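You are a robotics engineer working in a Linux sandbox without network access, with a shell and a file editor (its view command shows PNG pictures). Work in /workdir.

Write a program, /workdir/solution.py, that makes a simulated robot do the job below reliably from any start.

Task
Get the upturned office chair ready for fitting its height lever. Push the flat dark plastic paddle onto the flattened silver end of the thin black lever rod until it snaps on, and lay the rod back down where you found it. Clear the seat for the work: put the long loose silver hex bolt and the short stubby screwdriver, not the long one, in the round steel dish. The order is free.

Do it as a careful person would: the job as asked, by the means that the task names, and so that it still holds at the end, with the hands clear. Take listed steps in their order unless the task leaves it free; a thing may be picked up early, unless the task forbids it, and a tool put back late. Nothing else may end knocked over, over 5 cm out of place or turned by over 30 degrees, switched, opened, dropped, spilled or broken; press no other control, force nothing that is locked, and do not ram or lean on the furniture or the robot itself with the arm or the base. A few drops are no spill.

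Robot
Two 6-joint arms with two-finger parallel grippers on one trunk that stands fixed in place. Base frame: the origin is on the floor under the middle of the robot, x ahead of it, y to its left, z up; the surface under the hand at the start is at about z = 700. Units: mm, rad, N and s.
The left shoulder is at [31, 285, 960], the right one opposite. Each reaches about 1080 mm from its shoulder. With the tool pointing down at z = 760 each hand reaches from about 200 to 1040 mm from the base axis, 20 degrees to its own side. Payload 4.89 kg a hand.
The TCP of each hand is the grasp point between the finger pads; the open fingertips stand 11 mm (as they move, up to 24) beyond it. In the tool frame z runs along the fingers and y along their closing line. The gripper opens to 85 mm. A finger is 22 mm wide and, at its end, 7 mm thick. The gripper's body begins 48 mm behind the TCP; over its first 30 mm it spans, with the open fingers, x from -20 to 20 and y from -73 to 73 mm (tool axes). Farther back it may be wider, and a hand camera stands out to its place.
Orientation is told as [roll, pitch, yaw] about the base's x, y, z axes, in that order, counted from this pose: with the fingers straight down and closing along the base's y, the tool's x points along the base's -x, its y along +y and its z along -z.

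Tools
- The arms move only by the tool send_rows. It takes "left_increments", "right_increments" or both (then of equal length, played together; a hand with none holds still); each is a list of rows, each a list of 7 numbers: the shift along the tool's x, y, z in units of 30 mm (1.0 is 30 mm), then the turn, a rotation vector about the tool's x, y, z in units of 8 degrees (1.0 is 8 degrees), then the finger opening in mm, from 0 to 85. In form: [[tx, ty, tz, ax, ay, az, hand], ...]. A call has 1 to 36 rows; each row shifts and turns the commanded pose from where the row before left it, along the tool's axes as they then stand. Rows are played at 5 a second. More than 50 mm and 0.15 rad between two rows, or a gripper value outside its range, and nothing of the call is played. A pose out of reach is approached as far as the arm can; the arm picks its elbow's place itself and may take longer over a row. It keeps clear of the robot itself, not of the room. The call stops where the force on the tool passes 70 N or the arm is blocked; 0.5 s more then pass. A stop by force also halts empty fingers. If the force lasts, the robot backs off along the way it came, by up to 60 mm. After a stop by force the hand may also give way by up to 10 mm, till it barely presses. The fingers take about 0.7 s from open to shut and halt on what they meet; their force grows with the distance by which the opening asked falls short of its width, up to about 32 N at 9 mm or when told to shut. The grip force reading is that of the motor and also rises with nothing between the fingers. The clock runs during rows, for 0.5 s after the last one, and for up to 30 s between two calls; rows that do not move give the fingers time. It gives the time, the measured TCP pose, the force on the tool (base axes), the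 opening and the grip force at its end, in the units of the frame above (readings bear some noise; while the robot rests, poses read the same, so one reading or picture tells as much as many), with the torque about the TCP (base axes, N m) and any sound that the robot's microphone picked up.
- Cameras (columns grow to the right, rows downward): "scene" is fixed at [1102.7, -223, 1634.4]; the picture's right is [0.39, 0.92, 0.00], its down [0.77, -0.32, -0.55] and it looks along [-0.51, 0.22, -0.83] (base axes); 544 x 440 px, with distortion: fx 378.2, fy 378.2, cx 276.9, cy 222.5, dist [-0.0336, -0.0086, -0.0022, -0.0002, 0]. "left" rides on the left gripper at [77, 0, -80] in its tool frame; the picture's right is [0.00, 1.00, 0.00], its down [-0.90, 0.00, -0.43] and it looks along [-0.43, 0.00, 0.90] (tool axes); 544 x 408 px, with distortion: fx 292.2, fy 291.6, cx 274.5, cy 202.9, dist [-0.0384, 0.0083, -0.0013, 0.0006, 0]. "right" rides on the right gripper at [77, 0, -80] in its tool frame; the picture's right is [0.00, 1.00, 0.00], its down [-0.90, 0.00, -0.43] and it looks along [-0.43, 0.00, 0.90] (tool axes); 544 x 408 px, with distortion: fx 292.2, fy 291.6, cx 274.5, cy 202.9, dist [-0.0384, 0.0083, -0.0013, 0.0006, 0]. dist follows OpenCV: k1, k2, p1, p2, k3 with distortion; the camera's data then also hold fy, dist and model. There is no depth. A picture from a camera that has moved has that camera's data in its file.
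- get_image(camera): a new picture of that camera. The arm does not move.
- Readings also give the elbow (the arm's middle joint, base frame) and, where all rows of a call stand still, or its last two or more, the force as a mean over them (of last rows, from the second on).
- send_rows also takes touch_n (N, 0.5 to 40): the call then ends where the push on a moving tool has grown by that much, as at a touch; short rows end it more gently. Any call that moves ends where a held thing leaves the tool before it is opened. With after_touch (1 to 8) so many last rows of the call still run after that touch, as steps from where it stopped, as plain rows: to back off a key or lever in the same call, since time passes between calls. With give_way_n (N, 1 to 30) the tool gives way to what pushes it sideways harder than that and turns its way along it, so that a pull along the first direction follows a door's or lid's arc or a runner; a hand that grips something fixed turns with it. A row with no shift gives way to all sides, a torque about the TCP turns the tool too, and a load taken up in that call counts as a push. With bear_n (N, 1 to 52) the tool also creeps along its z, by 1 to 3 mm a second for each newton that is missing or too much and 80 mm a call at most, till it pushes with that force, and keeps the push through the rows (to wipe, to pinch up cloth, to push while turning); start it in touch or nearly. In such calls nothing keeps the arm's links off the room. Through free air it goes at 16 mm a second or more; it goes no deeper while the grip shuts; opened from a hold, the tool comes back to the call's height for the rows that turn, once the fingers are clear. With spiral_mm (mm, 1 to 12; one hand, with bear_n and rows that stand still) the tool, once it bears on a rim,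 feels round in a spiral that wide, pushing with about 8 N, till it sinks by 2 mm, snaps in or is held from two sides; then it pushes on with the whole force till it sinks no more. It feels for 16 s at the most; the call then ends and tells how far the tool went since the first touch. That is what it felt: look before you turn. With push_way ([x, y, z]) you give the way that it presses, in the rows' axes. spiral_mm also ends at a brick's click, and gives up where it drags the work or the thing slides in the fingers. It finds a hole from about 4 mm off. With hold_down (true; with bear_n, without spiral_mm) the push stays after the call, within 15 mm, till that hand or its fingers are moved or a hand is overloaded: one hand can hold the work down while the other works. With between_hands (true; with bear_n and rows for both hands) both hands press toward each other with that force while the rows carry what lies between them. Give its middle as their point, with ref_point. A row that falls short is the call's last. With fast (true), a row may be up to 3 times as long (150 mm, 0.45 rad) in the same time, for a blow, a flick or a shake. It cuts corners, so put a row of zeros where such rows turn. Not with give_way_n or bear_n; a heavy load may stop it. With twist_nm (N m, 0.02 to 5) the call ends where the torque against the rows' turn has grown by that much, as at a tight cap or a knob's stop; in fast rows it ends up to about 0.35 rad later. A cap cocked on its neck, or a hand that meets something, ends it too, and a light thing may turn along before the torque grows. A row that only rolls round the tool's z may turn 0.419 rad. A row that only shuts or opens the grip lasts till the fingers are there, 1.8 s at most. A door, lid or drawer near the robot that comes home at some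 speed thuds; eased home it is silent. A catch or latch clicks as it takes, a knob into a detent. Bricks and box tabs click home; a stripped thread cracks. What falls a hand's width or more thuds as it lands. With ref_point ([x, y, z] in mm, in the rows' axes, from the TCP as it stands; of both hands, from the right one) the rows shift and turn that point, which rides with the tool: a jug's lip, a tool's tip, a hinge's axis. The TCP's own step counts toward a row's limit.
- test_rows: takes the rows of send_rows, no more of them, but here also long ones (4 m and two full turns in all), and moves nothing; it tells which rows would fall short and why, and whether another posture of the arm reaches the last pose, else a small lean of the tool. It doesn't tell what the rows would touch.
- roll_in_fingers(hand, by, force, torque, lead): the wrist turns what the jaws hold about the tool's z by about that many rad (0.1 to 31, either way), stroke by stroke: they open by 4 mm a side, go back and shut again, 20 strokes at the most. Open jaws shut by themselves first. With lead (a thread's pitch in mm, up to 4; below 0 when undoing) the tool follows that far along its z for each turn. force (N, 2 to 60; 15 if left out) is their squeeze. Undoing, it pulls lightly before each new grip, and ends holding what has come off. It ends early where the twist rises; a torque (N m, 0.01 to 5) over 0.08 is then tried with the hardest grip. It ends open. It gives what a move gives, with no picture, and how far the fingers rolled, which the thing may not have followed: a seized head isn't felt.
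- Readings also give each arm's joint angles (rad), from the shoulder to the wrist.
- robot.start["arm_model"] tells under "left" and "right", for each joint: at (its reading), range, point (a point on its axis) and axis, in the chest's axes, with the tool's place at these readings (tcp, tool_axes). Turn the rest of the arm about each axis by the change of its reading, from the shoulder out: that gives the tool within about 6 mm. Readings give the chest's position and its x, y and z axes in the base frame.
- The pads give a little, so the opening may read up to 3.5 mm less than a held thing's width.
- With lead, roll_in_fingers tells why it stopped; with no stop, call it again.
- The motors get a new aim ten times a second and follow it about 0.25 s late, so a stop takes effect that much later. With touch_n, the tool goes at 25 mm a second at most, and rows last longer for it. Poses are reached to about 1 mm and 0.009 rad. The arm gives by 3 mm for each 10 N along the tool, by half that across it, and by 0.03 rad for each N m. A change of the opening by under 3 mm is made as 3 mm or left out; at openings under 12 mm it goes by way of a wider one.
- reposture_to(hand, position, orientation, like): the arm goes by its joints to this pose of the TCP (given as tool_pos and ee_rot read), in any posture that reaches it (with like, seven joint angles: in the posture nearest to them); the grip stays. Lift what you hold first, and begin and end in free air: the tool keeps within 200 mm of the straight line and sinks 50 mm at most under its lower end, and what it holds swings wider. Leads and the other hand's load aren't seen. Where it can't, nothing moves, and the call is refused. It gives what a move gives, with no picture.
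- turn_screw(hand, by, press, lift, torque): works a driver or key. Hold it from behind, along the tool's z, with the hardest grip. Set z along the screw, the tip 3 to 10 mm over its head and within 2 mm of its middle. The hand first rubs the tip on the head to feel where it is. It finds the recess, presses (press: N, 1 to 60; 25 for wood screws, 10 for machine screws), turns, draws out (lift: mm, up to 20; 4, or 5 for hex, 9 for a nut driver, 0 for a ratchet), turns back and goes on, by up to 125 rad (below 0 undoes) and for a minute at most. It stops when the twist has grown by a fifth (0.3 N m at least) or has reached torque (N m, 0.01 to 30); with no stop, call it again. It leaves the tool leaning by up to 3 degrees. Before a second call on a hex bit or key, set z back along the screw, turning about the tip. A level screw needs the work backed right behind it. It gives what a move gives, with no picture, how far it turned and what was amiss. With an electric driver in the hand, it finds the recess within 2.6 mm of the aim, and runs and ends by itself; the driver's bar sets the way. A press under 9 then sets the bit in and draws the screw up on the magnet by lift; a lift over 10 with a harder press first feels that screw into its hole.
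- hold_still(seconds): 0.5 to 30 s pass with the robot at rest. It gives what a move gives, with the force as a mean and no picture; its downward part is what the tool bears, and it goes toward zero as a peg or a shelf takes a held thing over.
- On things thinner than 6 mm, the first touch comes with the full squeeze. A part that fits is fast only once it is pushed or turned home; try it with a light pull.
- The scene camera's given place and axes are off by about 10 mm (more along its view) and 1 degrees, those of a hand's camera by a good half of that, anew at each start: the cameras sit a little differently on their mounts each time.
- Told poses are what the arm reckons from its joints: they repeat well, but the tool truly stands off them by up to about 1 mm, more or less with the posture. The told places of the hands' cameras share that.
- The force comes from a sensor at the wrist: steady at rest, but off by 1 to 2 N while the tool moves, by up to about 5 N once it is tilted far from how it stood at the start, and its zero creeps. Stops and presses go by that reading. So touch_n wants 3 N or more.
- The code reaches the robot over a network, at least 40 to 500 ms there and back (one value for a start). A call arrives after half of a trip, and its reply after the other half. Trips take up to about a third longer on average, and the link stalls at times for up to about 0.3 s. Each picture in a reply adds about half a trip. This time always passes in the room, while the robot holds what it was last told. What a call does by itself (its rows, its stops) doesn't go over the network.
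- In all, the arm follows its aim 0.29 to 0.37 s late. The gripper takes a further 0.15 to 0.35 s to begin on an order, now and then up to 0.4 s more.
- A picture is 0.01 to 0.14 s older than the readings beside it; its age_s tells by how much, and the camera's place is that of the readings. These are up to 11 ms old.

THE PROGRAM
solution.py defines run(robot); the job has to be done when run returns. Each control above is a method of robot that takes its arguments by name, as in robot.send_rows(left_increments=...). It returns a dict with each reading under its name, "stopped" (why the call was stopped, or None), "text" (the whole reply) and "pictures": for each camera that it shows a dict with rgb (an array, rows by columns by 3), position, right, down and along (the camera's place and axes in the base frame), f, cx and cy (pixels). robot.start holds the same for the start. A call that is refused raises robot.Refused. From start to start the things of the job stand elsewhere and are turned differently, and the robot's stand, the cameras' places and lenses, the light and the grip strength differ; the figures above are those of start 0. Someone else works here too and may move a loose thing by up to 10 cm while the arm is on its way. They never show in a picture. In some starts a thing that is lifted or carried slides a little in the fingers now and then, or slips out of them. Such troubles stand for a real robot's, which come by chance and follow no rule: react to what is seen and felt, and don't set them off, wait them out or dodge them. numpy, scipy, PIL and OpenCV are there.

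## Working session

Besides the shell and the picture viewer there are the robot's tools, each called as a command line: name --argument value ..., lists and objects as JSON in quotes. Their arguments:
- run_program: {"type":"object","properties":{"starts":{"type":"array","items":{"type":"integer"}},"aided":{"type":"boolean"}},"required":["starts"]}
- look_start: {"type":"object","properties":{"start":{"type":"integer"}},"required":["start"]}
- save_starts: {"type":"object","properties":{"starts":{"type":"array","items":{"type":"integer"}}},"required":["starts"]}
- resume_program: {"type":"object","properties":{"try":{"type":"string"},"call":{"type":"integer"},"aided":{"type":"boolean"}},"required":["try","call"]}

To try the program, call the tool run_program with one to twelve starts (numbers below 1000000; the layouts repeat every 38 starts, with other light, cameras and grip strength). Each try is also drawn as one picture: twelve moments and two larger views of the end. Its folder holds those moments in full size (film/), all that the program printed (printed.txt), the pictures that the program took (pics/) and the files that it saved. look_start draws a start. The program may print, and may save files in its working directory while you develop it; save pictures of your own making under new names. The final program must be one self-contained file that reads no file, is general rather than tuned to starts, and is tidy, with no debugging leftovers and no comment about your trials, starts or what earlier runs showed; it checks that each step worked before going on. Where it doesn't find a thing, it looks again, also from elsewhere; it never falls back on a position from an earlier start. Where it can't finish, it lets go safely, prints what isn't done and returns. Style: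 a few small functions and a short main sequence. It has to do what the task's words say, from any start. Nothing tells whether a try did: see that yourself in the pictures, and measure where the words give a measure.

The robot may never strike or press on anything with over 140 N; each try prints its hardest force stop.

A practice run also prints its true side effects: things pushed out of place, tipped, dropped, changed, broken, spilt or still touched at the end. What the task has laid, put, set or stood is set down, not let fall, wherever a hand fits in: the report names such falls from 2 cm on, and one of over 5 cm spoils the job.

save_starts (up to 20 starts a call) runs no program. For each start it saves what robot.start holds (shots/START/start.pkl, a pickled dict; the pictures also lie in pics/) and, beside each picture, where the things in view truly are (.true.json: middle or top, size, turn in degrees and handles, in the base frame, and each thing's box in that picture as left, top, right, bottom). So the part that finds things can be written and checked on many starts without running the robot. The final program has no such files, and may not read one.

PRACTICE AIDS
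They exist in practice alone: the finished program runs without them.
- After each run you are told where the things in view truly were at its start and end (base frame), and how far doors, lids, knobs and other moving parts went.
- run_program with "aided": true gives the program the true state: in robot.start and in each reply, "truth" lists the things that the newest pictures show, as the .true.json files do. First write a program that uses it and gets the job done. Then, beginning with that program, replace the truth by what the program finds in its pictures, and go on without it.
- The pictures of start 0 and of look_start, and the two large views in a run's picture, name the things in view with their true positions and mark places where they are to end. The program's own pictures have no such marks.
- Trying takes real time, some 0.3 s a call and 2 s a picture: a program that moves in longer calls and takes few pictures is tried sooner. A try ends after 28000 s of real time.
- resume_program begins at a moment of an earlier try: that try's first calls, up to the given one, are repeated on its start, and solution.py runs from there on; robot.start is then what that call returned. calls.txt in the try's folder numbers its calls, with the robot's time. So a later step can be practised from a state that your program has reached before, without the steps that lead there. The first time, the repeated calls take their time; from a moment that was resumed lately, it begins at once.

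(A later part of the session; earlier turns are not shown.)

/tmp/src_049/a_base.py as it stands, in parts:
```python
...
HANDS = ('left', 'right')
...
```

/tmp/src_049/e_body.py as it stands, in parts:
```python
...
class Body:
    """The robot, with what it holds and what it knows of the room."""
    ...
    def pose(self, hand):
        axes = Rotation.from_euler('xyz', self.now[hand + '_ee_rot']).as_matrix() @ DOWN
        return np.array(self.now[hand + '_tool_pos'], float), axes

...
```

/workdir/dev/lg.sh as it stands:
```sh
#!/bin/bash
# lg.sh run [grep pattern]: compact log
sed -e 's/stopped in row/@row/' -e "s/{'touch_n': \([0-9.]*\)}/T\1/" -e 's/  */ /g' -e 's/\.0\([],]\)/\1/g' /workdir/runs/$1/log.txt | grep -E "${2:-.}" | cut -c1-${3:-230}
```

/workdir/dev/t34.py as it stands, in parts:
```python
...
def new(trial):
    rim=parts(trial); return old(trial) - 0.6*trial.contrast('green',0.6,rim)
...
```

```bash
cd /workdir && dev/lg.sh 051_start200 . 240 | sed -n '/sight rod r260/,$p' | awk '!(/^ ins/ && $0==p) {print} {p=$0}' | head -90
```

```text
 #89 sight rod r260 (535.2,-25.2,700 y-0.2 s0.84) 
 #91 sight rod r130 (535.4,-24.3,700 y-0.3 s0.91) 
 #93 sight paddle r260 (590.5,-200,700 y-0.2 s0.69) 
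 #95 sight paddle r130 (591.2,-199.4,700 y0.3 s0.72) 
plan left [ 30. -60. 45. 0.] depth None
#95 PICK rod left tilt0 roll0 sk0 (-20, 7.2, 8, 30, 0, 0.0) hv90 c4
 #98 still rod True 
 #102 t234 left 3r [515.9 -24.2 728.3] F [ 0.2 -0.1 0.5] gap 7.9 43.9 
 #103 t235 left 4r [515.9 -24.1 747.9] F [ 0.1 -0.1 -1.7] gap 7.9 43.5 
 #104 t238 left 9r [681.8 -85.6 765.9] F [-0.4 0.2 -1.4] gap 7.9 43.6 
#104 PICK paddle right tilt20 roll0 sk0 (-12, 7, 46, 66, 0, 0.0) hv90 c18
 #106 still paddle True 
 #110 t252 right 3r [ 577.4 -199.6 725.7] F [-0.1 -1.1 -0.2] gap 45.9 43.3 
 #111 t253 right 4r [ 576.9 -199.3 745.3] F [ 0.1 0.2 -0.9] gap 45.9 43.4 
 #112 t256 right 10r [487.4 -84.4 763.9] F [-0.1 -0.5 -0.2] gap 45.9 43.4 
#112 PUSH (700.8,-85.7,700 y-0.4 s0.00)
 ins [-25.3 0.2 -1.6]
 #113 t258 right 3r T6.0 [504.6 -84.7 764.5] F [-0.7 -0.8 -0.5] gap 45.9 43.1 
 #114 t264 right 34r T4.0 [552.2 -85.1 764.9] F [-0.3 -0.3 -2. ] gap 45.9 43.1 @row 29 (right hand): TOUCH
 ins [39.6 -0.3 -1.2]
pushed False
 #115 t265 right 1r [552.2 -85. 765. ] F [-0.3 -0.4 -2.2] gap 45.9 43.0 
 #116 t266 right 1r [550.1 -85.1 765.2] F [-0.6 -0.2 -1.8] gap 45.9 43.5 
 #117 t267 right 1r [549.4 -84.6 764.8] F [-0.5 -0.2 -1.7] gap 45.9 43.2 
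 #118 t268 right 1r [548. -85.2 765.4] F [-0.3 -0.3 -1.7] gap 45.9 43.0 
 #119 t269 right 1r [546.8 -84.6 765.1] F [-0.4 0. -1.6] gap 45.9 43.3 
 #120 t270 right 1r [545.9 -85.3 765.2] F [-0.4 0.1 -1.5] gap 45.9 43.7 
 #121 t271 right 1r [544.8 -84.8 764.9] F [-0.3 -0.7 -1.4] gap 45.9 43.2 
 #122 t272 right 1r [543.4 -85.3 764.7] F [-0.6 -0.3 -1. ] gap 45.9 43.4 
 #123 t272 right 1r [542.3 -84.7 765.4] F [ 0. -0.3 -1.9] gap 45.9 43.5 
 #124 t273 right 1r [541. -85.4 764.9] F [ 0.1 0. -1.5] gap 45.9 43.5 
 #125 t274 right 1r [540. -84.7 765.7] F [-0.4 -0.2 -1.9] gap 45.9 43.4 
 #126 t275 right 1r [538.6 -85.1 764.8] F [-0.3 -0.5 -1.3] gap 45.9 43.0 
 #127 t276 right 1r [537.9 -84.7 765.7] F [-0.2 -0.2 -1.3] gap 45.9 43.2 
 #128 t277 right 1r [536.5 -85.2 765.2] F [-0.2 0.2 -1.4] gap 45.9 43.8 
 #129 t278 right 1r [535.7 -84.4 764.9] F [-0.3 0.1 -1.5] gap 45.9 44.0 
 #130 t279 right 1r [534.4 -84.8 765.6] F [-0.4 -0.4 -1.1] gap 45.9 43.0 
 #131 t280 right 1r [532.6 -85.2 764.9] F [ 0. -0.4 -1.4] gap 45.9 43.6 
 #132 t281 right 1r [531.9 -85. 765.4] F [-0.2 0. -1.6] gap 45.9 43.4 
 #133 t282 right 1r [530.8 -84.6 764.7] F [-0.8 -0.1 -2. ] gap 45.9 43.3 
 #134 t283 right 1r [529.5 -85. 765.3] F [-0.7 0.1 -1.1] gap 45.9 42.8 
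fast False
PRINT Trouble: the paddle did not go on.
#134 RECOVER
 #140 t300 right 4r [ 529.6 -144.8 747.8] F [-0.7 -0.3 -1.2] gap 45.9 43.2 
#140 SET [ 529.3 -145. 725.7]
 #141 t301 right 2r T6.0 [ 530.3 -145. 739.9] F [ 0.1 -0.6 -1.1] gap 45.9 42.9 
 #142 t304 right 25r T4.0 [ 530.5 -145.2 726.4] F [-0.7 -0.6 -0.3] gap 45.9 43.4 @row 12 (right hand): TOUCH
 #143 t304 right 1r [ 529.8 -144.8 727.5] F [-1.4 -0.8 -0.3] gap 45.9 43.3 
 #148 sight rod r130 (679.4,-146.3,700 y-0.1 s0.92) 
 #150 sight rod r130 (678.2,-146,700 y-0.2 s0.95) 
 #152 sight paddle r130 (544.7,-145.4,700 y0.2 s0.60) 
plan left [-113.4 61.1 45. -0.1] depth 40.93343018715228
#152 PICK rod left tilt0 roll0 sk0 (-20, 7.2, 8, 30, 0, 0.0) hv90 c10
 #155 still rod True 
 #159 t342 left 3r [ 657.8 -146.6 725.6] F [0.1 0. 0.2] gap 7.9 43.7 
 #160 t344 left 4r [ 657.8 -146.4 745.1] F [-0.2 0.3 -1.6] gap 7.9 43.6 
 #161 t345 left 4r [681.2 -85.4 763. ] F [ 0.1 0.1 -1.2] gap 7.9 43.7 
 #166 t359 right 3r [553.1 -84.2 763.7] F [-1. -0.2 -0.4] gap 46.9 43.0 
#166 PUSH (700.3,-85.7,700 y-0.2 s0.00)
 ins [41.7 1. 0.6]
 #167 t360 right 1r T6.0 [552.8 -85.4 762.9] F [-0.5 0.9 0.9] gap 46.9 43.2 
 #168 t362 right 7r T4.0 [554.8 -85.4 763.1] F [-2.6 0.8 -0.3] gap 46.9 42.9 @row 4 (right hand): TOUCH
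 ins [41.9 -0.1 0.5]
 #169 t365 right 12r T17.5 [562.7 -84.7 763.2] F [-1.4 1.4 -0.1] gap 46.5 43.1 heard: snap @row 11 (right hand): TOUCH
pushed True
 #170 t366 right 1r [562. -84.7 762.9] F [ 1.6 1.8 -0.3] gap 46.5 43.2 
 #171 t367 right 1r [561.7 -84.8 762.8] F [ 2.3 2. -0.4] gap 46.5 43.0 
 #172 t368 right 1r [560.7 -85.3 763.1] F [ 5.1 2.3 -0.7] gap 46.5 42.7 
 #173 t368 right 1r [561.9 -84.8 762.9] F [ 1.8 2.4 -0.2] gap 46.5 42.6 
fast True
PRINT Trouble: the right hand did not arrive: None.
#177 RECOVER
 #179 t381 left 1r [680.3 -85.2 748.2] F [-0.1 0. -1.5] gap 7.9 43.8 
#179 SET [680.3 -85.6 726. ]
 #180 t382 left 2r T6.0 [680.4 -85.5 740.4] F [ 0.2 0.3 -0.9] gap 7.9 44.0 
 #181 t386 left 25r T4.0 [680.4 -85.4 726.2] F [ 0.6 -0.1 0.3] gap 7.9 43.9 @row 14 (left hand): TOUCH
 #182 t387 left 1r [680. -85.5 727. ] F [-0.1 -0.1 -0.6] gap 7.9 43.8 
 #187 sight rod r130 (699.2,-85.2,700 y0.4 s0.94) 
 #189 sight paddle r260 (565,-86,700 y0.6 s0.80) 
 #191 sight paddle r130 (566.6,-85.5,700 y1.4 s0.69) 
plan left [-134.1 1.8 45. -0.7] depth 41.92287419929221
#191 PICK rod left tilt0 roll0 sk0 (-20, 7.2, 8, 30, 0, 0.0) hv90 c4
 #193 still rod True 
 #197 t414 left 3r [678.7 -85.3 726.9] F [0.1 0. 0.3] gap 7.9 43.9 
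 #198 t415 left 4r [678.6 -85.3 746.7] F [ 0. 0.2 -1.7] gap 7.9 43.8 
 #199 t416 left 1r [681.1 -85.2 764.4] F [-0.5 0.3 -1.5] gap 7.9 43.6 
 #204 t430 right 3r [554.7 -83.9 764.6] F [-1.4 -1.3 -0.6] gap 45.9 42.8 
#204 PUSH (700.5,-85.1,700 y-0.6 s0.00)
 ins [43.4 -0.4 0.9]
```

```bash
cd /workdir && sed -n '57,64p;110,113p' runs/051_start203/calls.txt; ls runs/051_start203/pics | grep png | tr '\n' ' '; ls runs/051_start203/film; dev/lg.sh 051_start203 chair
```

```text
57 129.6 s get_image
58 132.3 s send_rows
59 132.4 s get_image
60 136.3 s send_rows
61 136.4 s get_image
62 137.6 s send_rows
63 137.7 s get_image
64 145.2 s send_rows
110 260.0 s get_image
111 261.2 s send_rows
112 261.4 s get_image
113 269.2 s hold_still
000_left.png 000_right.png 000_scene.png 004_left.png 005_right.png 009_left.png 011_left.png 014_left.png 016_left.png 020_right.png 023_right.png 025_right.png 028_right.png 033_left.png 035_left.png 039_right.png 043_left.png 046_left.png 048_left.png 051_left.png 054_left.png 070_left.png 072_left.png 075_left.png 077_left.png 079_left.png 082_left.png 086_right.png 088_right.png 091_right.png 093_right.png 097_left.png 107_right.png 137_left.png 139_left.png 141_left.png 145_left.png 147_left.png 149_left.png 153_right.png 156_left.png 159_left.png 162_left.png 165_left.png 167_left.png 175_left.png 184_left.png 186_left.png 188_left.png 190_left.png 192_left.png 196_right.png 199_left.png 201_left.png 205_left.png 207_left.png 209_left.png 212_right.png 216_left.png 218_left.png 221_left.png 223_left.png 225_left.png 00_0s.png
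01_29s.png
02_52s.png
03_82s.png
04_107s.png
05_129s.png
06_165s.png
07_196s.png
08_249s.png
09_318s.png
10_380s.png
11_457s.png
chair (1155.1,217.1,770 y14.9 s0.27) mounts [-3.8 6. -1.4] [-3.9 1.1 12.4]
```

```bash
cd /workdir && cat src/d_room.py src/f_find.py
```

```text
# ---------------------------------------------------------------- the room's obstacles

def row_of_balls(first, last, height, radius, across=0.):
    count = int((last - first) / radius / 1.3) + 2
    return [(x, across, height, radius) for x in np.linspace(first, last, count)]


SHAPES = {name: np.array(balls, float) for name, balls in {
    'bolt': row_of_balls(-16, 24, 6, 5) + [(-24, 0, 9, 9)],
    'stubby': row_of_balls(-33, -3, 16, 15) + [(9, 0, 15, 8)] + row_of_balls(18, 43, 15, 3.5),
    'rod': row_of_balls(-130, 132, 8, 4.5) + [(52, 0, 10, 9.5)],
    'paddle': [ball for across in (-16, 0, 16) for ball in row_of_balls(-32, 32 - abs(across), 7, 6.5, across)],
}.items()}
SHAPES['lever'] = np.r_[SHAPES['rod'], SHAPES['paddle'] + [FITTED, 0, 0, 0]]


def placed(balls, place):
    return np.c_[place.world(balls[:, :3]), balls[:, 3]]


def corner(a, b):
    """The distance from a solid, given how far a point is outside it in two square directions."""
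    return np.hypot(np.maximum(a, 0), np.maximum(b, 0)) + np.minimum(np.maximum(a, b), 0)


def beyond(outline, points):
    """How far outside a convex outline points are, seen from above."""
    return (points[..., :2] @ outline.equations[:, :2].T + outline.equations[:, 2]).max(-1)


def off_seat(chair, points):
    return beyond(SEAT_SIDE, chair.local(points))


def off_mechanism(chair, points):
    """The distance from the tilt mechanism, its knob and the gas lift."""
    u, v, z = np.moveaxis(chair.local(points), -1, 0)
    return np.minimum.reduce([
        corner(corner(np.abs(u) - 89, np.abs(np.abs(v - 5) - 100) - 15), z - 7),
        corner(corner(np.abs(u) - 56, np.abs(v - 5) - 100), z - 14),
        corner(corner(np.abs(u) - 48, np.abs(v + 8) - 66), z - 46),
        corner(np.hypot(u, v - 85) - 33, z - 130),
        np.hypot(u, v) - np.where(z < 190, 17, 28)])


def off_chair(chair, points, give):
    """The distance from the chair. Its five legs can swing round, so they count as a solid cone."""
    radius, z = np.hypot(points[..., 0] - chair.x, points[..., 1] - chair.y), points[..., 2] - chair.z
    legs = corner(radius - 325, np.maximum(0.97 * (340 + 0.245 * np.minimum(radius, 300) - z), z - 505))
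    return np.minimum.reduce([corner(off_seat(chair, points), z + give), off_mechanism(chair, points), legs])


def off_dish(dish, points):
    """The distance from the dish's flaring wall."""
    radius, z = np.hypot(points[..., 0] - dish.x, points[..., 1] - dish.y), points[..., 2] - dish.z
    share = np.clip((z - 14) / 26, 0, 1)
    return np.hypot(radius - 65 - 8 * share, z - 14 - 26 * share) - 3


def off_trunk(points):
    return corner(points[..., 0] - 160, points[..., 2] - 810)


def off_furniture(span, points):
    """The distance from the unseen space round the span of the work, where tall things may stand."""
    return corner(130 - beyond(span, points), points[..., 2] - BENCH - 280)


def between(balls, others):
    """For each row of balls, the least gap to the other balls."""
    a, b = balls[..., :3], others[..., :3]
    squares = dot(a, a)[..., None] - 2 * a @ np.swapaxes(b, -1, -2) + dot(b, b)[..., None, :]
    return (np.sqrt(np.maximum(squares, 0)) - balls[..., 3:] - others[..., None, :, 3]).min((-1, -2))


class Room:
    """Where the bench, the chair and the loose things were last seen."""

    def __init__(self):
        self.chair, self.things = None, {}
        self.bench = self.span = None       # outlines round the bench and the seat, and round these and the robot

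    def mark_out(self, bench, shoulders):
        """Draw the outlines, given points on the bench."""
        points = np.r_[bench[off_seat(self.chair, bench) > 100], self.chair.world(seat_outline(1.05, 0))]
        self.bench, self.span = ConvexHull(points[:, :2]), ConvexHull(np.r_[points, shoulders][:, :2])

    def clearance(self, balls, floor=BENCH, give=0., ignore=None):
        """For each row of balls, the least gap to anything known; bench and seat count as lower by give."""
        points = balls[..., :3]
        distances = [points[..., 2] - floor + give, off_trunk(points)]
        if self.chair:
            distances.append(off_chair(self.chair, points, give))
        if self.span:
            distances.append(off_furniture(self.span, points))
        if 'dish' in self.things:
            distances.append(off_dish(self.things['dish'], points))
        gaps = [(np.minimum.reduce(distances) - balls[..., 3]).min(-1)]
        gaps += [between(balls, placed(SHAPES[name], place)) for name, place in self.things.items()
                 if name in SHAPES and name != ignore]
        return np.minimum.reduce(gaps)

    def levels(self, points):
        """The height of the surface under each point."""
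        from_dish = np.linalg.norm(points[..., :2] - self.things.get('dish', (np.inf, np.inf))[:2], axis=-1)
        return np.where(off_seat(self.chair, points) < 0, SEAT, np.where(from_dish < 70, DISH_FLOOR, BENCH))

    def may_bear(self, name, points):
        """Whether a thing's middle could rest at these points."""
        if name == 'dish':
            return off_seat(self.chair, points) > 0
        free = (self.levels(points) == points[..., 2]) & (off_mechanism(self.chair, points + 8 * UP) > 3)
        if name in FOR_THE_DISH:
            free &= (beyond(self.bench, points) < 0) | (points[..., 2] > BENCH)
        for key, place in self.things.items():
            if key == 'dish':
                free &= off_dish(place, points + 8 * UP) > 13
            elif key != name and name in FOR_THE_DISH:
                free &= between(np.insert(points + 8 * UP, 3, 0, -1)[..., None, :], placed(SHAPES[key], place)) > 4
        return free

    def screens(self):
        """Balls that fill the upright parts of the chair, which hide what lies behind them."""
        if not self.chair:
            return np.zeros((0, 4))
        balls = [(0, 0, z, 20 if z < 200 else 30) for z in range(50, 420, 20)]
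        balls += [(0, 85, z, 33) for z in range(20, 110, 20)]
        balls += [(u, v, 20, 30) for u in (-18, 18) for v in range(-66, 50, 22)]
        return placed(np.array(balls, float), self.chair)


# ---------------------------------------------------------------- finding things

def find_chair(body):
    """Draw both hands back and look ahead for the chair, whose legs reach out over the bench."""
    views = []
    for height, yaw in ((1150, 10), (1250, -10)):
        for hand, arm in body.arms.items():
            body.go(hand, arm.postures([430, -230 * arm.side, height], tool_axes(yaw * arm.side, 35))[0])
        views += [body.look(hand) for hand in HANDS]
        chair = locate(views, 'chair', [1000, 0, SEAT], 500)
        if chair.score > LOOKS['chair'].sure:
            body.room.chair = chair
            return
    raise Trouble('the chair is not to be seen')


def calibrate(body, hand):
    """Learn how a hand's camera sits on its mount, from views of the bench; give points on the bench."""
    chair = body.room.chair
    way = unit((body.arms[hand].base - chair.point) * [1, 1, 0])
    ahead = np.degrees(np.arctan2(-way[1], -way[0]))
    for aside in (0, -160, 160):
        spot = np.r_[chair.point[:2], BENCH] + 500 * way + aside * body.arms[hand].side * np.cross(UP, way)
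        views = [view for distance, slant, yaw in ((420, 10, 0), (260, 20, -60), (260, 20, 60), (230, 40, 0))
                 if (view := body.look_at(spot, distance, [hand], slant=slant, bearing=ahead + yaw))]
        body.mount[hand], spots = fit_mount([view.picture for view in views], spot)
        if spots > 100:
            return np.concatenate([bench_points(view, spot) for view in views])
    raise Trouble(f'the {hand} camera shows too little of the bench')


def sight(room, views, name, centre, radius, laid_at=None):
    """The likeliest place of a thing within a radius of a spot, on the surface at that spot's height.

    A thing needs less proof at the place where it was laid down.
    """
    def weight(points):
        trust = 0.12 * (np.linalg.norm(points - laid_at.point, axis=-1) < 12) if laid_at else 0
        return room.may_bear(name, points) * (1 + trust)

    return locate(views, name, centre, radius, weight)


def note(room, view, name, centre, radius):
    """Note where a wide view seems to show a thing whose place is not known."""
    if name not in room.things and (place := sight(room, [view], name, centre, radius)).score > LOOKS[name].sure:
        room.things[name] = place


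def survey(body):
    """Find the chair, set up the cameras, mark out the bench and take stock of the seat."""
    find_chair(body)
    bench = np.concatenate([calibrate(body, hand) for hand in HANDS])
    body.room.mark_out(bench, [arm.base for arm in body.arms.values()])
    views = [view for spot in seat_spots(body.room.chair)[:2] if (view := body.look_at(spot, 300))]
    if views:
        body.room.chair = locate(views, 'chair', body.room.chair.point, 40)
    for view, name in itertools.product(views, FOR_THE_DISH):
        note(body.room, view, name, body.room.chair.world([*SEAT_MIDDLE, 0]), 280)


def seat_spots(chair):
    """The seat's quarters, the nearer ones first."""
    spots = chair.world([(*(SEAT_MIDDLE + (ahead * 80, way * 120)), 0) for ahead in SIDES for way in SIDES])
    return sorted(spots, key=lambda spot: (spot - chair.point) @ unit(chair.point * [1, 1, 0]))


def search_spots(room, name):
    """Where to look for a thing, the likeliest spots first."""
    bench = [np.array([x, y, BENCH]) for x in (550, 750, 380) for y in (-130, 230, -380, 450)]
    spots = [spot for spot in bench if off_seat(room.chair, spot) > 40 and beyond(room.bench, spot) < 30]
    if name in FOR_THE_DISH:
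        spots = seat_spots(room.chair) + spots
    if last := room.things.get(name):
        spots = [np.array([last.x, last.y, level]) for level in {last.z, BENCH} - {DISH_FLOOR}] + spots
    if name in FOR_THE_DISH and 'dish' in room.things:
        spots.append(np.array([*room.things['dish'][:2], DISH_FLOOR]))
    near = last or (name == 'paddle' and room.things.get('rod'))
    return sorted(spots, key=lambda spot: near.apart(spot) if near else 0)


def look_closely(body, name):
    """Look closely at a thing's noted place until two looks in a row agree on where it is; else forget the place."""
    looks, guess = LOOKS[name], body.room.things.pop(name)
    laid_at = guess if name in body.laid and guess.z == DISH_FLOOR else None
    for more in (0, 15, 0, 15):
        views = [view for slant in looks.slants
                 if (view := body.look_at(guess.point, looks.distance, slant=slant + more))]
        place = sight(body.room, views, name, guess.point, 130, laid_at) if views else guess._replace(score=0)
        if place.score > looks.sure and place.apart(guess) < 8:
            body.room.things[name] = place
            return place
        if place.score < 0.8 * looks.sure:
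            return None
        guess = place
    return None


def find(body, name):
    """Where a thing lies now. Looks where it was last seen, then everywhere, then again from other angles."""
    spots = search_spots(body.room, name)
    if name in body.room.things and (place := look_closely(body, name)):
        return place
    for slant, spot in itertools.product((15, 35), spots):
        if view := body.look_at(spot, {BENCH: 400, SEAT: 300, DISH_FLOOR: 220}[spot[2]], slant=slant):
            for wanted in dict.fromkeys(['dish', name] if spot[2] == BENCH else [name]):
                note(body.room, view, wanted, spot, 260)
        if name in body.room.things and (place := look_closely(body, name)):
            return place
    raise Stuck(f'the {name} is not to be seen')
```

```bash
cd /workdir && python3 - <<'EOF'
from PIL import Image
d='runs/051_start203/'
a=[Image.open(d+'film/'+n).convert('RGB').crop((70,0,570,400)) for n in ('04_107s.png','11_457s.png')]
b=[Image.open(d+'pics/'+n).convert('RGB') for n in ('054_left.png','077_left.png','079_left.png','082_left.png')]
W=Image.new('RGB',(544*3,440+408))
for i,x in enumerate(a): W.paste(x.resize((544,440)),(544*i,0))
W.paste(b[0],(1088,0))
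for i,x in enumerate(b[1:]): W.paste(x,(544*i,440))
W.save('/tmp/v.png')
EOF
grep -n "SEAT_SIDE\|def seat_outline" -A6 src/c_looks.py | head -60
```

```text
9:SEAT_SIDE = ConvexHull([(182, 121), (164, 217), (111, 267), (-30, 287), (-133, 278), (-203, 252), (-236, 222),
10-                        (-245, 173), (-234, -72), (-224, -152), (-191, -207), (-124, -236), (-30, -243), (87, -229),
11-                        (166, -173), (182, -76)])
12-SIDES = (-1, 1)
13-FITTED = -134.                          # the paddle's middle from the rod's, once it is on
14-
15-
--
24:def seat_outline(scale, up):
25-    return [(*spot, up) for spot in SEAT_MIDDLE + scale * (COVER - SEAT_MIDDLE)]
26-
27-
28-def chair_match(trial):
29-    """A grey cover inside a black rim, paler bench round it, and a black plate with four screws on it."""
30-    cover = zip(seat_outline(0.97, 0), seat_outline(1.025, 0))
```

View /tmp/v.png

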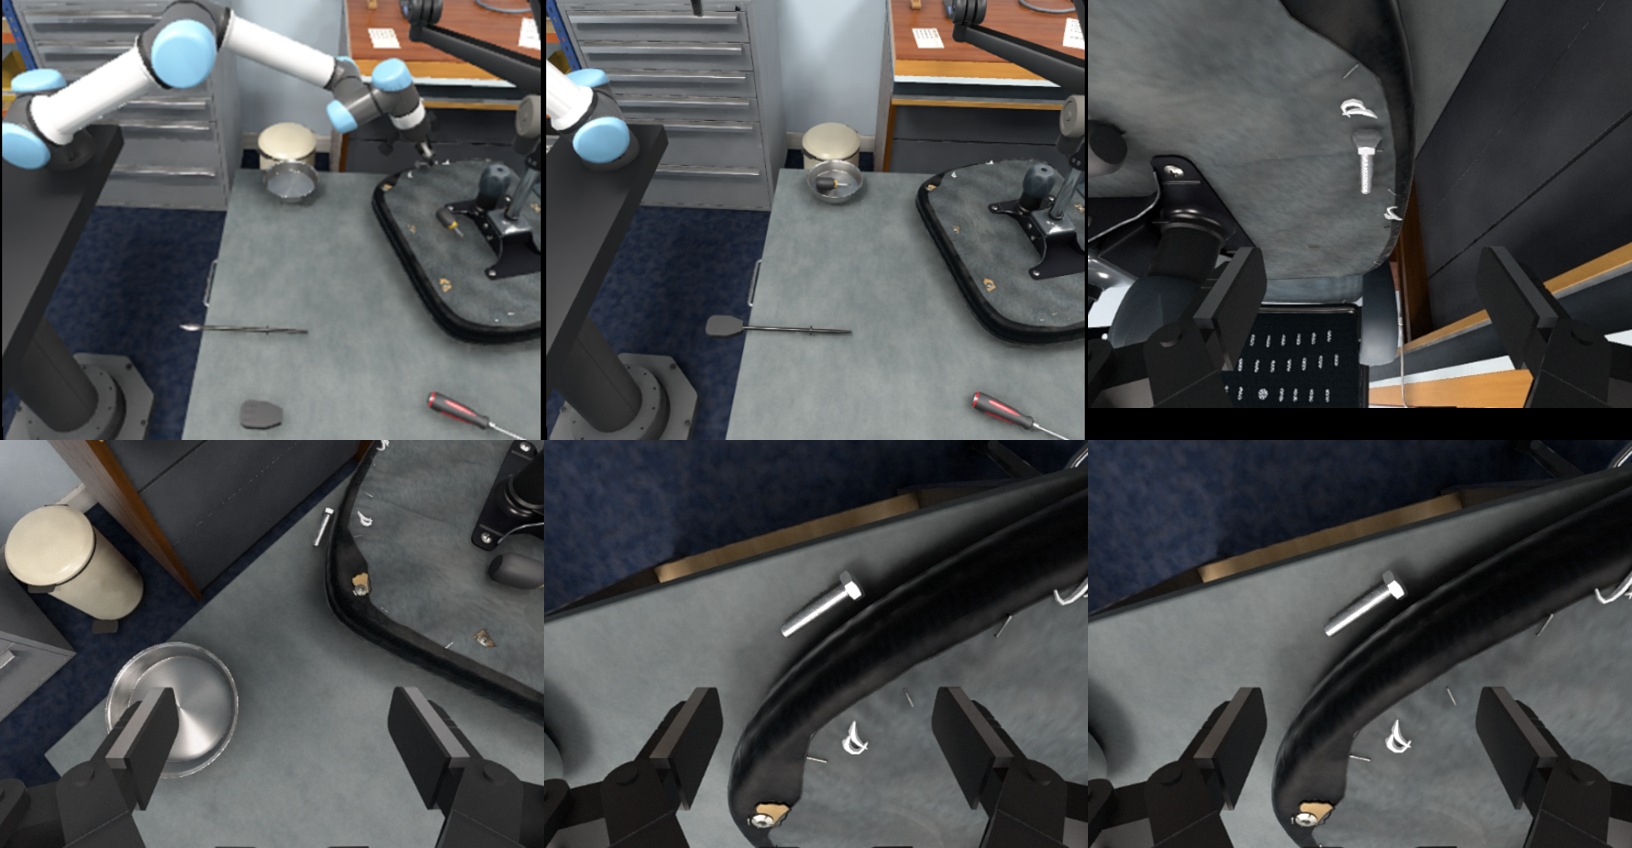

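```bash
cd /workdir && cat dev/build.sh; cat dev/inject.py | head -40; sed -n '160,180p' runs/051_start200/calls.txt; cat src/a_base.py
```

```text
#!/bin/bash
cd /workdir; if [ "$1" = dbg ]; then cat src/*.py $2 dev/debug.py > solution.py; else cat src/*.py > solution.py; fi; python3 -m py_compile solution.py; rm -rf __pycache__; wc -l solution.py


_push, _lay, _into = push_home, lay, into_dish
_plan = []
def _lose(body, hand, up=0):
    print('INJECT lose', body.held[hand].name)
    body.set_fingers(hand, body.gap(hand) + 14)
    if up: body.slide(hand, body.aim[hand][0] + up * UP)
    body.set_fingers(hand, 0)
def push_home(body, grasp, site, start):
    what = _plan.pop(0) if _plan else None
    hand, way = grasp.hand, turn('z', site.yaw)[:, 0]
    if what == 'paddle': _lose(body, hand)
    if what == 'rod': _lose(body, other(hand)); raise Trouble('injected')
    if what in ('part_rod', 'part_paddle'):
        body.slide(hand, *fitting_pose(grasp, site, start), step=6., touch_n=TOUCH)
        body.slide(hand, fitting_pose(grasp, site, 33 if what == 'part_rod' else 24)[0], step=1.8, touch_n=TOUCH)
        _lose(body, other(hand) if what == 'part_rod' else hand, 20)
        return False
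    r = _push(body, grasp, site, start)
    return r and what != 'unheard'
_once = [1]
def lay(body, hand, place):
    if body.held[hand].name == 'lever' and _once:
        _once.clear(); _lose(body, hand); raise Trouble('injected')
    return _lay(body, hand, place)
def into_dish(body, name):
    if 'dish' not in body.room.things:
        find(body, 'dish')
        k = int(abs(body.robot.start['left_tool_pos'][0] * 10)) % 3
        _plan.extend([['paddle', 'rod', 'part_rod'], ['paddle', 'part_paddle'], ['rod', 'unheard']][k]); print('INJECT', _plan)
160 343.8 s send_rows
161 345.4 s send_rows
162 349.5 s send_rows
163 351.4 s send_rows
164 355.0 s send_rows
165 357.5 s send_rows
166 359.4 s send_rows
167 360.4 s send_rows
168 361.8 s send_rows
169 364.7 s send_rows
170 365.6 s send_rows
171 366.6 s send_rows
172 367.5 s send_rows
173 368.4 s send_rows
174 370.2 s send_rows
175 372.7 s send_rows
176 374.4 s send_rows
177 378.6 s send_rows
178 380.2 s hold_still
179 381.2 s send_rows
180 382.3 s send_rows
"""Fit the paddle to the height lever and clear the bolt and the stubby screwdriver into the dish.

Lengths are in mm and forces in N. Angles are in degrees, except for the arms' joints.
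"""
import contextlib
import functools
import itertools
from collections import Counter, namedtuple

import cv2
import numpy as np
from scipy import ndimage
from scipy.optimize import least_squares
from scipy.spatial import ConvexHull
from scipy.spatial.transform import Rotation

HANDS = ('left', 'right')
FOR_THE_DISH = ('bolt', 'stubby')
UP = np.array([0., 0., 1.])
DOWN = np.diag([-1., 1., -1.])      # the tool's axes with the fingers straight down
BENCH = 700.                        # height of the bench top
SEAT = BENCH + 70                   # height of the seat's upturned underside
DISH_FLOOR = BENCH + 14


class Trouble(Exception):
    """A step did not work."""


class Stuck(Trouble):
    """A thing is nowhere to be seen, or cannot be got at."""


# ---------------------------------------------------------------- geometry

def turn(axis, degrees):
    """Rotation matrices about one base axis."""
    return Rotation.from_rotvec(np.multiply.outer(degrees, np.eye(3)['xyz'.index(axis)]), degrees=True).as_matrix()


def unit(v):
    return v / np.linalg.norm(v, axis=-1, keepdims=True)


def dot(a, b):
    return np.sum(a * b, axis=-1)


def wrap(degrees):
    return (degrees + 180) % 360 - 180


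def grid(*choices):
    """Every combination of the choices, as one array for each."""
    return np.array(list(itertools.product(*choices)), float).T


class Place(namedtuple('Place', 'x y z yaw score', defaults=[0.])):
    """Where a thing lies: its middle on the surface that bears it, and its heading."""

    @property
    def point(self):
        return np.array([self.x, self.y, self.z])

    def world(self, points):
        return np.asarray(points, float) @ turn('z', self.yaw).T + self.point

    def local(self, points):
        return (points - self.point) @ turn('z', self.yaw)

    def apart(self, spot):
        return float(np.hypot(self.x - spot[0], self.y - spot[1]))


# ---------------------------------------------------------------- the arms as chains of balls

def finger_reach(gap):
    """How far the fingertips stand beyond the TCP."""
    return np.sqrt(57.5 ** 2 - (gap / 2 - 5.5) ** 2) - 33


def finger_balls(gap):
    """Balls (x, y, z, radius) in the tool frame that fill the fingers and their linkage."""
    tip, y = finger_reach(gap), gap / 2
    balls = [(x, y + 3.5, tip - back, 3.5) for x in (-7.5, 0, 7.5) for back in (3.5, 11)]
    balls += [(x, y + 6, tip - back, 7) for x in (-5, 5) for back in (21, 32)]
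    balls += [(x, y + 18, tip - 49, 15) for x in (-6, 6)]
    balls += [(0, y / 2 + 42, -54, 19), (0, y / 2 + 12, -52, 21), (0, 56, -76, 20)]
    return np.array(balls + [(x, -y, z, r) for x, y, z, r in balls])


PALM_BALLS = np.array([(0, 0, -95, 44), (0, 0, -135, 46), (55, 0, -108, 22), (82, 0, -92, 30)], float)


class Arm:
    """Inverse kinematics of one arm, elbow up.

    A posture is seven numbers: the TCP, the way the fingers point, and the last joint's angle.
    Straight lines between postures never run that joint past its stops.
    """
    UPPER, FORE, OFFSET, WRIST, HAND = 425., 392., 134., 100., 242.

    def __init__(self, name, start):
        model = start['arm_model'][name]
        self.side = 1 if name == 'right' else -1
        self.base = np.array(start['chest position']) + model['point'][0]
        self.roll_limit = model['range'][6][1] - 0.06

    def solve(self, tcp, along):
        """The links' balls, the tool's x with the last joint at zero, and the elbow's bend (0 if out of reach)."""
        hub = tcp - self.HAND * along
        rel = hub - self.base
        span = np.maximum(np.hypot(rel[:, 0], rel[:, 1]), self.OFFSET + 1)
        bearing = np.arctan2(rel[:, 1], rel[:, 0]) - self.side * np.arcsin(self.OFFSET / span)
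        out = np.stack([np.cos(bearing), np.sin(bearing), 0 * bearing], -1)
        inward = self.side * np.cross(UP, out)
        ahead = self.side * unit(np.cross(along, inward))
        wrist = hub - self.WRIST * ahead - self.OFFSET * inward
        far, high = dot(wrist - self.base, out), wrist[:, 2] - self.base[2]
        bend = np.arccos(np.clip((far ** 2 + high ** 2 - self.UPPER ** 2 - self.FORE ** 2)
                                 / (2 * self.UPPER * self.FORE), -1, 1))
        rise = np.arctan2(high, far) + np.arctan2(self.FORE * np.sin(bend), self.UPPER + self.FORE * np.cos(bend))
        elbow = self.base + self.UPPER * (np.cos(rise)[:, None] * out + np.sin(rise)[:, None] * UP)
        links = [(self.base + 138 * inward, elbow + 138 * inward, 6, 66), (elbow + 70 * inward, elbow, 2, 68),
                 (elbow + 7 * inward, wrist + 7 * inward, 9, 52), (wrist - 13 * inward, wrist + 110 * inward, 4, 51),
                 (hub - 112 * ahead, hub, 4, 51), (hub - 22 * along, hub + 70 * along, 3, 51)]
        balls = [np.c_[a + t * (b - a), np.full(len(a), r)] for a, b, n, r in links for t in np.linspace(0, 1, n)]
        usable = (bend < 2.75) & (np.abs(dot(along, inward)) < 0.9) & (dot(ahead, out) > -0.2)
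        return np.stack(balls, 1), -ahead, bend * usable

    def postures(self, tcp, axes):
        """The postures for tool poses."""
        tcp, axes = np.reshape(tcp, (-1, 3)), np.reshape(axes, (-1, 3, 3))
        along = axes[:, :, 2]
        zero = self.solve(tcp, along)[1]
        return np.c_[tcp, along, np.arctan2(dot(np.cross(zero, axes[:, :, 0]), along), dot(zero, axes[:, :, 0]))]

    def unfold(self, postures):
        """The tool's axes, the links' balls and the elbow's bend (0 where the arm cannot stand so)."""
        along, roll = unit(postures[:, 3:6]), postures[:, 6:]
        links, zero, bend = self.solve(postures[:, :3], along)
        x = np.cos(roll) * zero + np.sin(roll) * np.cross(along, zero)
        return np.stack([x, np.cross(along, x), along], -1), links, bend * (np.abs(roll[:, 0]) < self.roll_limit)


def carried(balls, tcp, axes):
    """Balls given in the tool frame, in the base frame for each tool pose."""
    centres = tcp[:, None] + balls[:, :3] @ np.swapaxes(axes, 1, 2)
    return np.concatenate([centres, np.broadcast_to(balls[:, 3:], centres.shape[:2] + (1,))], -1)
```

```bash
cd /workdir && cat > dev/probe_aim.py <<'EOF'


_call = Body.call
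def _traced(self, tool, **arguments):
    aim = dict(self.aim)
    r = _call(self, tool, **arguments)
    for h in HANDS:
        p, a = self.pose(h)
        d = p - aim[h][0]; w = np.degrees(Rotation.from_matrix(aim[h][1].T @ a).as_rotvec())
        if np.linalg.norm(d) > 2.5 or np.linalg.norm(w) > 0.7:
            print('AIM', round(r['time']), h, d, w, 'tq', r[h + '_ft_torque'], 'F', r[h + '_force'], 'j', r[h + '_joint angles'], (r['stopped'] or '')[:40])
    return r
Body.call = _traced
_recover = recover
_count = []
def recover(body):
    _count.append(1)
    if len(_count) > 1: raise SystemExit
    _recover(body)
EOF
dev/build.sh dbg dev/probe_aim.py
```

```text
1620 solution.py
```

run_program --starts '[200]'

```text
start 200: the program ran to its end; ended at 380 s after 177 calls; force stops 0; side effects: height lever was pushed out of place; height lever is still touched; picture: runs/052_start200/film.png
truly, at the start (base frame, mm): height lever rod middle [536.0, -24.0, 708.0], turned -90.0 degrees; hex bolt middle [981.0, 363.0, 779.0], turned -155.0 degrees; steel parts dish middle [677.0, 375.0, 721.0], turned -43.0 degrees; stubby screwdriver middle [990.0, 44.0, 786.0], turned -66.0 degrees; lever paddle middle [591.0, -200.0, 707.0], turned -90.0 degrees; sponge middle [745.0, -310.0, 716.0]; castor middle [843.0, 290.0, 1229.0], turned -90.0 degrees; third castor wheel middle [843.0, 287.0, 1245.0], turned to -0.0 degrees (shut 0.0, open 360.0); worn castor middle [941.0, -24.0, 1229.0], turned -90.0 degrees; worn castor wheel middle [941.0, -27.0, 1245.0], turned to -0.0 degrees (shut 0.0, open 360.0)
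truly, at the end (base frame, mm): height lever rod middle [711.0, -84.0, 747.0], turned -90.0 degrees; hex bolt middle [693.0, 374.0, 723.0], turned -122.0 degrees; steel parts dish middle [677.0, 375.0, 721.0], turned -43.0 degrees; stubby screwdriver middle [658.0, 381.0, 730.0], turned 45.0 degrees; lever paddle middle [578.0, -85.0, 747.0], turned -90.0 degrees; sponge middle [745.0, -310.0, 716.0]; cross-head screwdriver middle [1003.0, -194.0, 711.0], turned -22.0 degrees; tool drawer middle [617.0, 164.0, 591.0], slid to 0.0 (shut 0.0, open 330.0); parts drawer middle [617.0, -370.0, 591.0], slid to 0.0 (shut 0.0, open 330.0); near right plate screw middle [1060.0, 103.0, 767.0], turned -75.0 degrees
truly, parts that move: third castor wheel turns from 0 (shut) to 360 (open) degrees: -0 at the start, -0 to -0 on the way, -0 at the end; worn castor wheel turns from 0 (shut) to 360 (open) degrees: -0 at the start, -0 to -0 on the way, -0 at the end; tool drawer slides from 0 (shut) to 330 (open) mm: 0 at the start, 0 to 0 on the way, 0 at the end; tilt tension knob turns from 0 (shut) to 2160 (open) degrees: 720 at the start, 720 to 720 on the way, 720 at the end; gas lift socket turns from 0 (shut) to 12 (open) degrees: -0 at the start, -0 to -0 on the way, -0 at the end; gas lift column slides from 0 (shut) to 100 (open) mm: 69.2 at the start, 69.2 to 69.4 on the way, 69.4 at the end; lever keeper screw turns from 0 (shut) to 1080 (open) degrees: 0 at the start, 0 to 0 on the way, 0 at the end; keeper tab washer turns from 0 (shut) to 180 (open) degrees: -0 at the start, -0 to -0 on the way, -0 at the end
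```

```bash
cd /workdir && dev/lg.sh 052_start200 'AIM|PICK|PRINT|PUSH|heard|fast' 260 | tail -40
```

```text
#39 PICK bolt left tilt30 roll0 sk0 (1, 6.7, 10, 28, 0, 0.0) hv90 c19
PRINT AIM 119 left [-0.7 0.2 22.6] [-0.2 -0.1 0. ] tq [0.14, 0.05, 0.08] F [0.6, -0.7, 0] j [0.037, 0.752, 0, 1.887, 2.906, 2.025, -2.121] @row 12 (left hand): the force
#62 PICK stubby left tilt35 roll0 sk0 (-20, 15, 32, 52, 0, 0.0) hv90 c17
PRINT AIM 167 left [ 0.4 0.3 17.6] [-0.3 -0.1 -0.1] tq [0.08, 0.02, 0.03] F [0.3, -0.3, 0.3] j [-0.073, 0.628, 0, 2.018, 2.848, 1.749, 0.696] @row 15 (left hand): the force
#88 PICK rod left tilt0 roll0 sk0 (-20, 7.2, 8, 30, 0, 0.0) hv90 c4
#97 PICK paddle right tilt20 roll0 sk0 (-12, 7, 46, 66, 0, 0.0) hv90 c18
#105 PUSH (699.1,-85.2,700 y-0.3 s0.00)
PRINT AIM 243 right [-48.8 0.6 -0.7] [-0. 0.1 -0. ] tq [-0.05, -0.07, -0.03] F [-0.9, 0.2, -1.4] j [0.466, 0.564, 0, 2.154, 3.03, 1.726, 0.445] @row 9 (right hand): the force
PRINT AIM 257 left [ 0.6 -0.2 2.5] [-0.1 -0.2 -0. ] tq [-0.04, 0.22, 0] F [2.3, 0, 3.6] j [0.506, 0.977, 0, 1.082, 2.021, 1.548, -2.641] 
PRINT AIM 257 right [76.1 -0.8 -1. ] [-0. 0.5 -0.1] tq [0.05, 0.3, 0.02] F [-2.2, -0.3, -4.8] j [0.401, 0.639, 0, 1.981, 2.932, 1.702, 0.384] 
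fast False
PRINT Trouble: the paddle did not go on.
PRINT AIM 291 right [-0.5 -0.3 21.8] [-0.1 -0.5 -0. ] tq [-0.1, -0.01, -0.03] F [-0.4, 0.8, 0.8] j [0.19, 0.667, 0, 2.192, 3.21, 1.635, 0.18] @row 13 (right hand): the forc
PRINT AIM 308 left [-0.1 -0.2 19.9] [-0.1 0.4 0. ] tq [0.01, -0.08, 0.01] F [0.3, -0.2, 0.3] j [0.517, 1.016, 0, 1.148, 2.169, 1.574, -2.63] @row 15 (left hand): the force
#150 PICK rod left tilt0 roll0 sk0 (-20, 7.2, 8, 30, 0, 0.0) hv90 c4
#158 PICK paddle right tilt20 roll0 sk0 (-12, 7, 46, 66, 0, 0.0) hv90 c18
#166 PUSH (700.3,-84.8,700 y-0.0 s0.00)
PRINT AIM 363 right [-11.8 -0.2 0.1] [-0.1 0.2 -0. ] tq [-0.07, 0, -0.01] F [-1.5, 0.7, -0.9] j [0.426, 0.599, 0, 2.066, 2.983, 1.71, 0.407] @row 31 (right hand): the forc
 #169 t366 right 12r T17.5 [561.5 -84.7 766.2] F [-1.9 0.7 -1.5] gap 45.9 43.1 heard: snap @row 11 (right hand): TOUCH
PRINT AIM 366 left [5.3 1.2 1.5] [-0. 0.8 -0. ] tq [-0.01, 0.07, -0.02] F [1.1, -1, -0.7] j [0.504, 0.986, 0, 1.072, 2.032, 1.557, -2.637] @row 11 (right hand): the forc
PRINT AIM 366 right [-10.4 0.6 0.5] [-0.1 0.4 -0.5] tq [0.01, -0.09, 0.12] F [-1.9, 0.7, -1.5] j [0.419, 0.604, 0, 2.047, 2.964, 1.703, 0.393] @row 11 (right hand): the forc
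fast True
PRINT AIM 371 right [ 0.7 -0.4 -0.2] [ 0.2 -0.6 0.4] tq [0.03, -0.13, -0.02] F [-0.9, -0.1, -1.1] j [0.422, 0.607, 0, 2.054, 2.981, 1.712, 0.403] 
PRINT AIM 374 right [-0.7 -0.3 0.4] [ 0.2 -0.7 0.4] tq [0, -0.05, -0.02] F [-0.6, 0, -0.6] j [0.443, 0.426, 0, 2.093, 2.836, 1.719, 0.421] 
PRINT AIM 375 right [-0.5 -0.3 0.4] [ 0.2 -0.6 0.5] tq [-0.02, -0.06, -0.02] F [-0.5, 0.1, -0.7] j [0.443, 0.426, 0, 2.091, 2.836, 1.719, 0.422] 
PRINT AIM 380 right [-7.7 1.6 -1.5] [-0.2 -0.6 0.4] tq [-0.06, 0.04, -0.02] F [0.2, 0.5, -0.1] j [-0.569, -0.492, 0, 1.843, 1.358, 1.562, -0.562] 
PRINT Trouble: the right hand did not arrive: None.
```

```bash
cd /workdir && for f in $(grep -l "left the tool" runs/*/log.txt); do r=$(basename $(dirname $f)); echo "== $r"; dev/lg.sh $r . 170 | awk '/PICK/{pick=$0} /sight (bolt|stubby|rod|paddle|lever) r130/{ if(w){split($0,a," "); if(a[3]==name){s=a[5]; sub(/.* s/,"",$0); if ($0+0>0.7){print "   ->", s, a[6]; w=0}}}} /^ #.*left the tool/{split(pick,b," "); name=b[3]; print "  ", b[3],b[4],b[5],b[6],b[8], "|", $2,$3,$4,$5,$6,$7,$8,$9, $(NF-9), $(NF-8); w=1}'; done 2>/dev/null | cut -c1-150
```

```text
== 014_start43
   bolt left tilt0 roll0 (1, | t179 left 5r [485.7 319.2 804.9] F [-0.4 the tool;
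   stubby left tilt44 roll-20 (-20, | t220 left 36r [896.8 63.8 868. ] F left the
== 014_start47
   bolt left tilt30 roll0 (1, | t104 left 15r [734.7 -19.9 793.3] F [-0.9 the tool;
== 014_start56
   bolt right tilt0 roll0 (1, | t170 right 23r [594.3 180.5 795.7] F [-0.1 the tool;
== 014_start67
   bolt left tilt0 roll0 (1, | t170 left 11r [667. 291.6 789.9] F [-0.9 the tool;
== 017_start53
== 017_start67
   bolt left tilt30 roll0 (1, | t104 left 18r [916.8 315.9 820. ] F the tool;
   -> (964.7,311.8,770 y48.0
   bolt left tilt30 roll0 (1, | t141 left 15r [868.6 328.5 814.5] F [ the tool;
   -> (919.6,323.5,770 y54.3
== 019_start76
   bolt left tilt65 roll0 (-8, | t105 left 6r T6.0 [492.9 224.1 773.9] F @row 6
   -> (479.5,219.6,714 y4.6
== 024_start108
   bolt right tilt45 roll0 (1, | t466 right 19r [953.1 -50. 816.4] F [ @row 7
   -> (990,-62.2,770 y-133.8
== 025_start106
   bolt left tilt35 roll0 (0, | t633 left 25r [754.5 179.9 792.4] F [-0.3 @row 16
   -> (799.5,157.7,700 y-104.4
== 026_start115
   bolt left tilt30 roll0 (1, | t113 left 4r [969.3 182.5 818.4] F [-0.9 @row 4
   -> (977.6,184.2,770 y16.9
== 027_start132
   bolt left tilt55 roll0 (-8, | t181 left 28r [670.6 199. 854. ] F @row 9
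   -> (703.7,226.5,700 y-167.7
== 029_start136
   paddle right tilt0 roll0 (-12, | t435 right 2r T6.0 [ 579.9 -300.7 737.8] @row 2
   -> (592.8,-302.3,700 y0.8
== 029_start137
   paddle right tilt0 roll0 (-12, | t314 left 10r [574.6 -41.6 756.1] F [ @row 7
== 029_start140
   bolt right tilt30 roll0 (1, | t477 right 4r [990.5 -62.2 818.8] F [-1. @row 4
   -> (992.4,-58.7,770 y-118.7
   bolt right tilt30 roll0 (1, | t532 right 23r [859.8 153.2 799.5] F [-1.2 @row 14
   -> (925.8,45.9,700 y-148.1
== 029_start142
   bolt left tilt10 roll0 (1, | t116 left 13r [711.7 78.9 791.9] F [ @row 11
   -> (747.1,80.2,700 y-84.2
   bolt left tilt0 roll0 (0, | t157 left 7r [653.5 57.4 777.9] F [0.9 @row 7
   -> (651.1,42.8,714 y-67.9
== 038_start140
   bolt left tilt5 roll0 (1, | t629 left 20r [830. 49.8 785. ] F @row 5
   -> (823.2,27.6,700 y-139.4
== 039_start149
   bolt right tilt40 roll0 (1, | t106 right 26r [724.2 162. 804.7] F [-1.4 @row 13
   -> (754.9,85.9,700 y-20.9
== 039_start154
   bolt left tilt10 roll0 (1, | t112 left 27r [887.2 349.5 813.2] F [ @row 6
   -> (938.4,349.5,770 y-57.0
== 039_start157
   bolt left tilt30 roll0 (11, | t127 left 22r [856.9 283.2 818. ] F @row 6
   -> (898.5,265,770 y-27.5
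== 040_start159
== 041_start171
== 041_start173
   bolt left tilt10 roll0 (1, | t93 left 19r [789.2 328. 811.6] F [0.1 @row 9
   -> (725.3,273,700 y-170.6
== 041_start175
== 041_start177
   bolt left tilt15 roll0 (1, | t102 left 19r [726.6 196.1 811.3] F [ @row 7
   -> (771.6,184.2,770 y-168.0
   bolt left tilt10 roll0 (1, | t163 left 4r [769.5 183.4 818.3] F [ @row 4
   -> (770.4,185.9,770 y-165.7
   bolt left tilt5 roll0 (1, | t197 left 14r [653.6 226. 801.6] F [0.9 @row 7
   -> (658.5,276.4,700 y99.3
== 049_start133
   bolt left tilt15 roll0 (1, | t112 left 4r [868.9 283. 818.5] F [-0.4 @row 4
   -> (870.2,283,770 y-155.1
== 049_start173
   bolt left tilt10 roll0 (1, | t97 left 6r T6.0 [582.8 375. 760.2] F @row 6
   -> (563.2,406.2,714 y29.0
== 051_start199
   bolt right tilt30 roll0 (1, | t120 right 6r T6.0 [802.5 200.4 763.8] F @row 5
   -> (836.8,129.8,714 y-172.3
== 051_start203
   bolt left tilt30 roll0 (1, | t110 left 19r [846. 431.9 807.6] F [-1. @row 10
   -> (968.3,462.7,700 y-157.0
```

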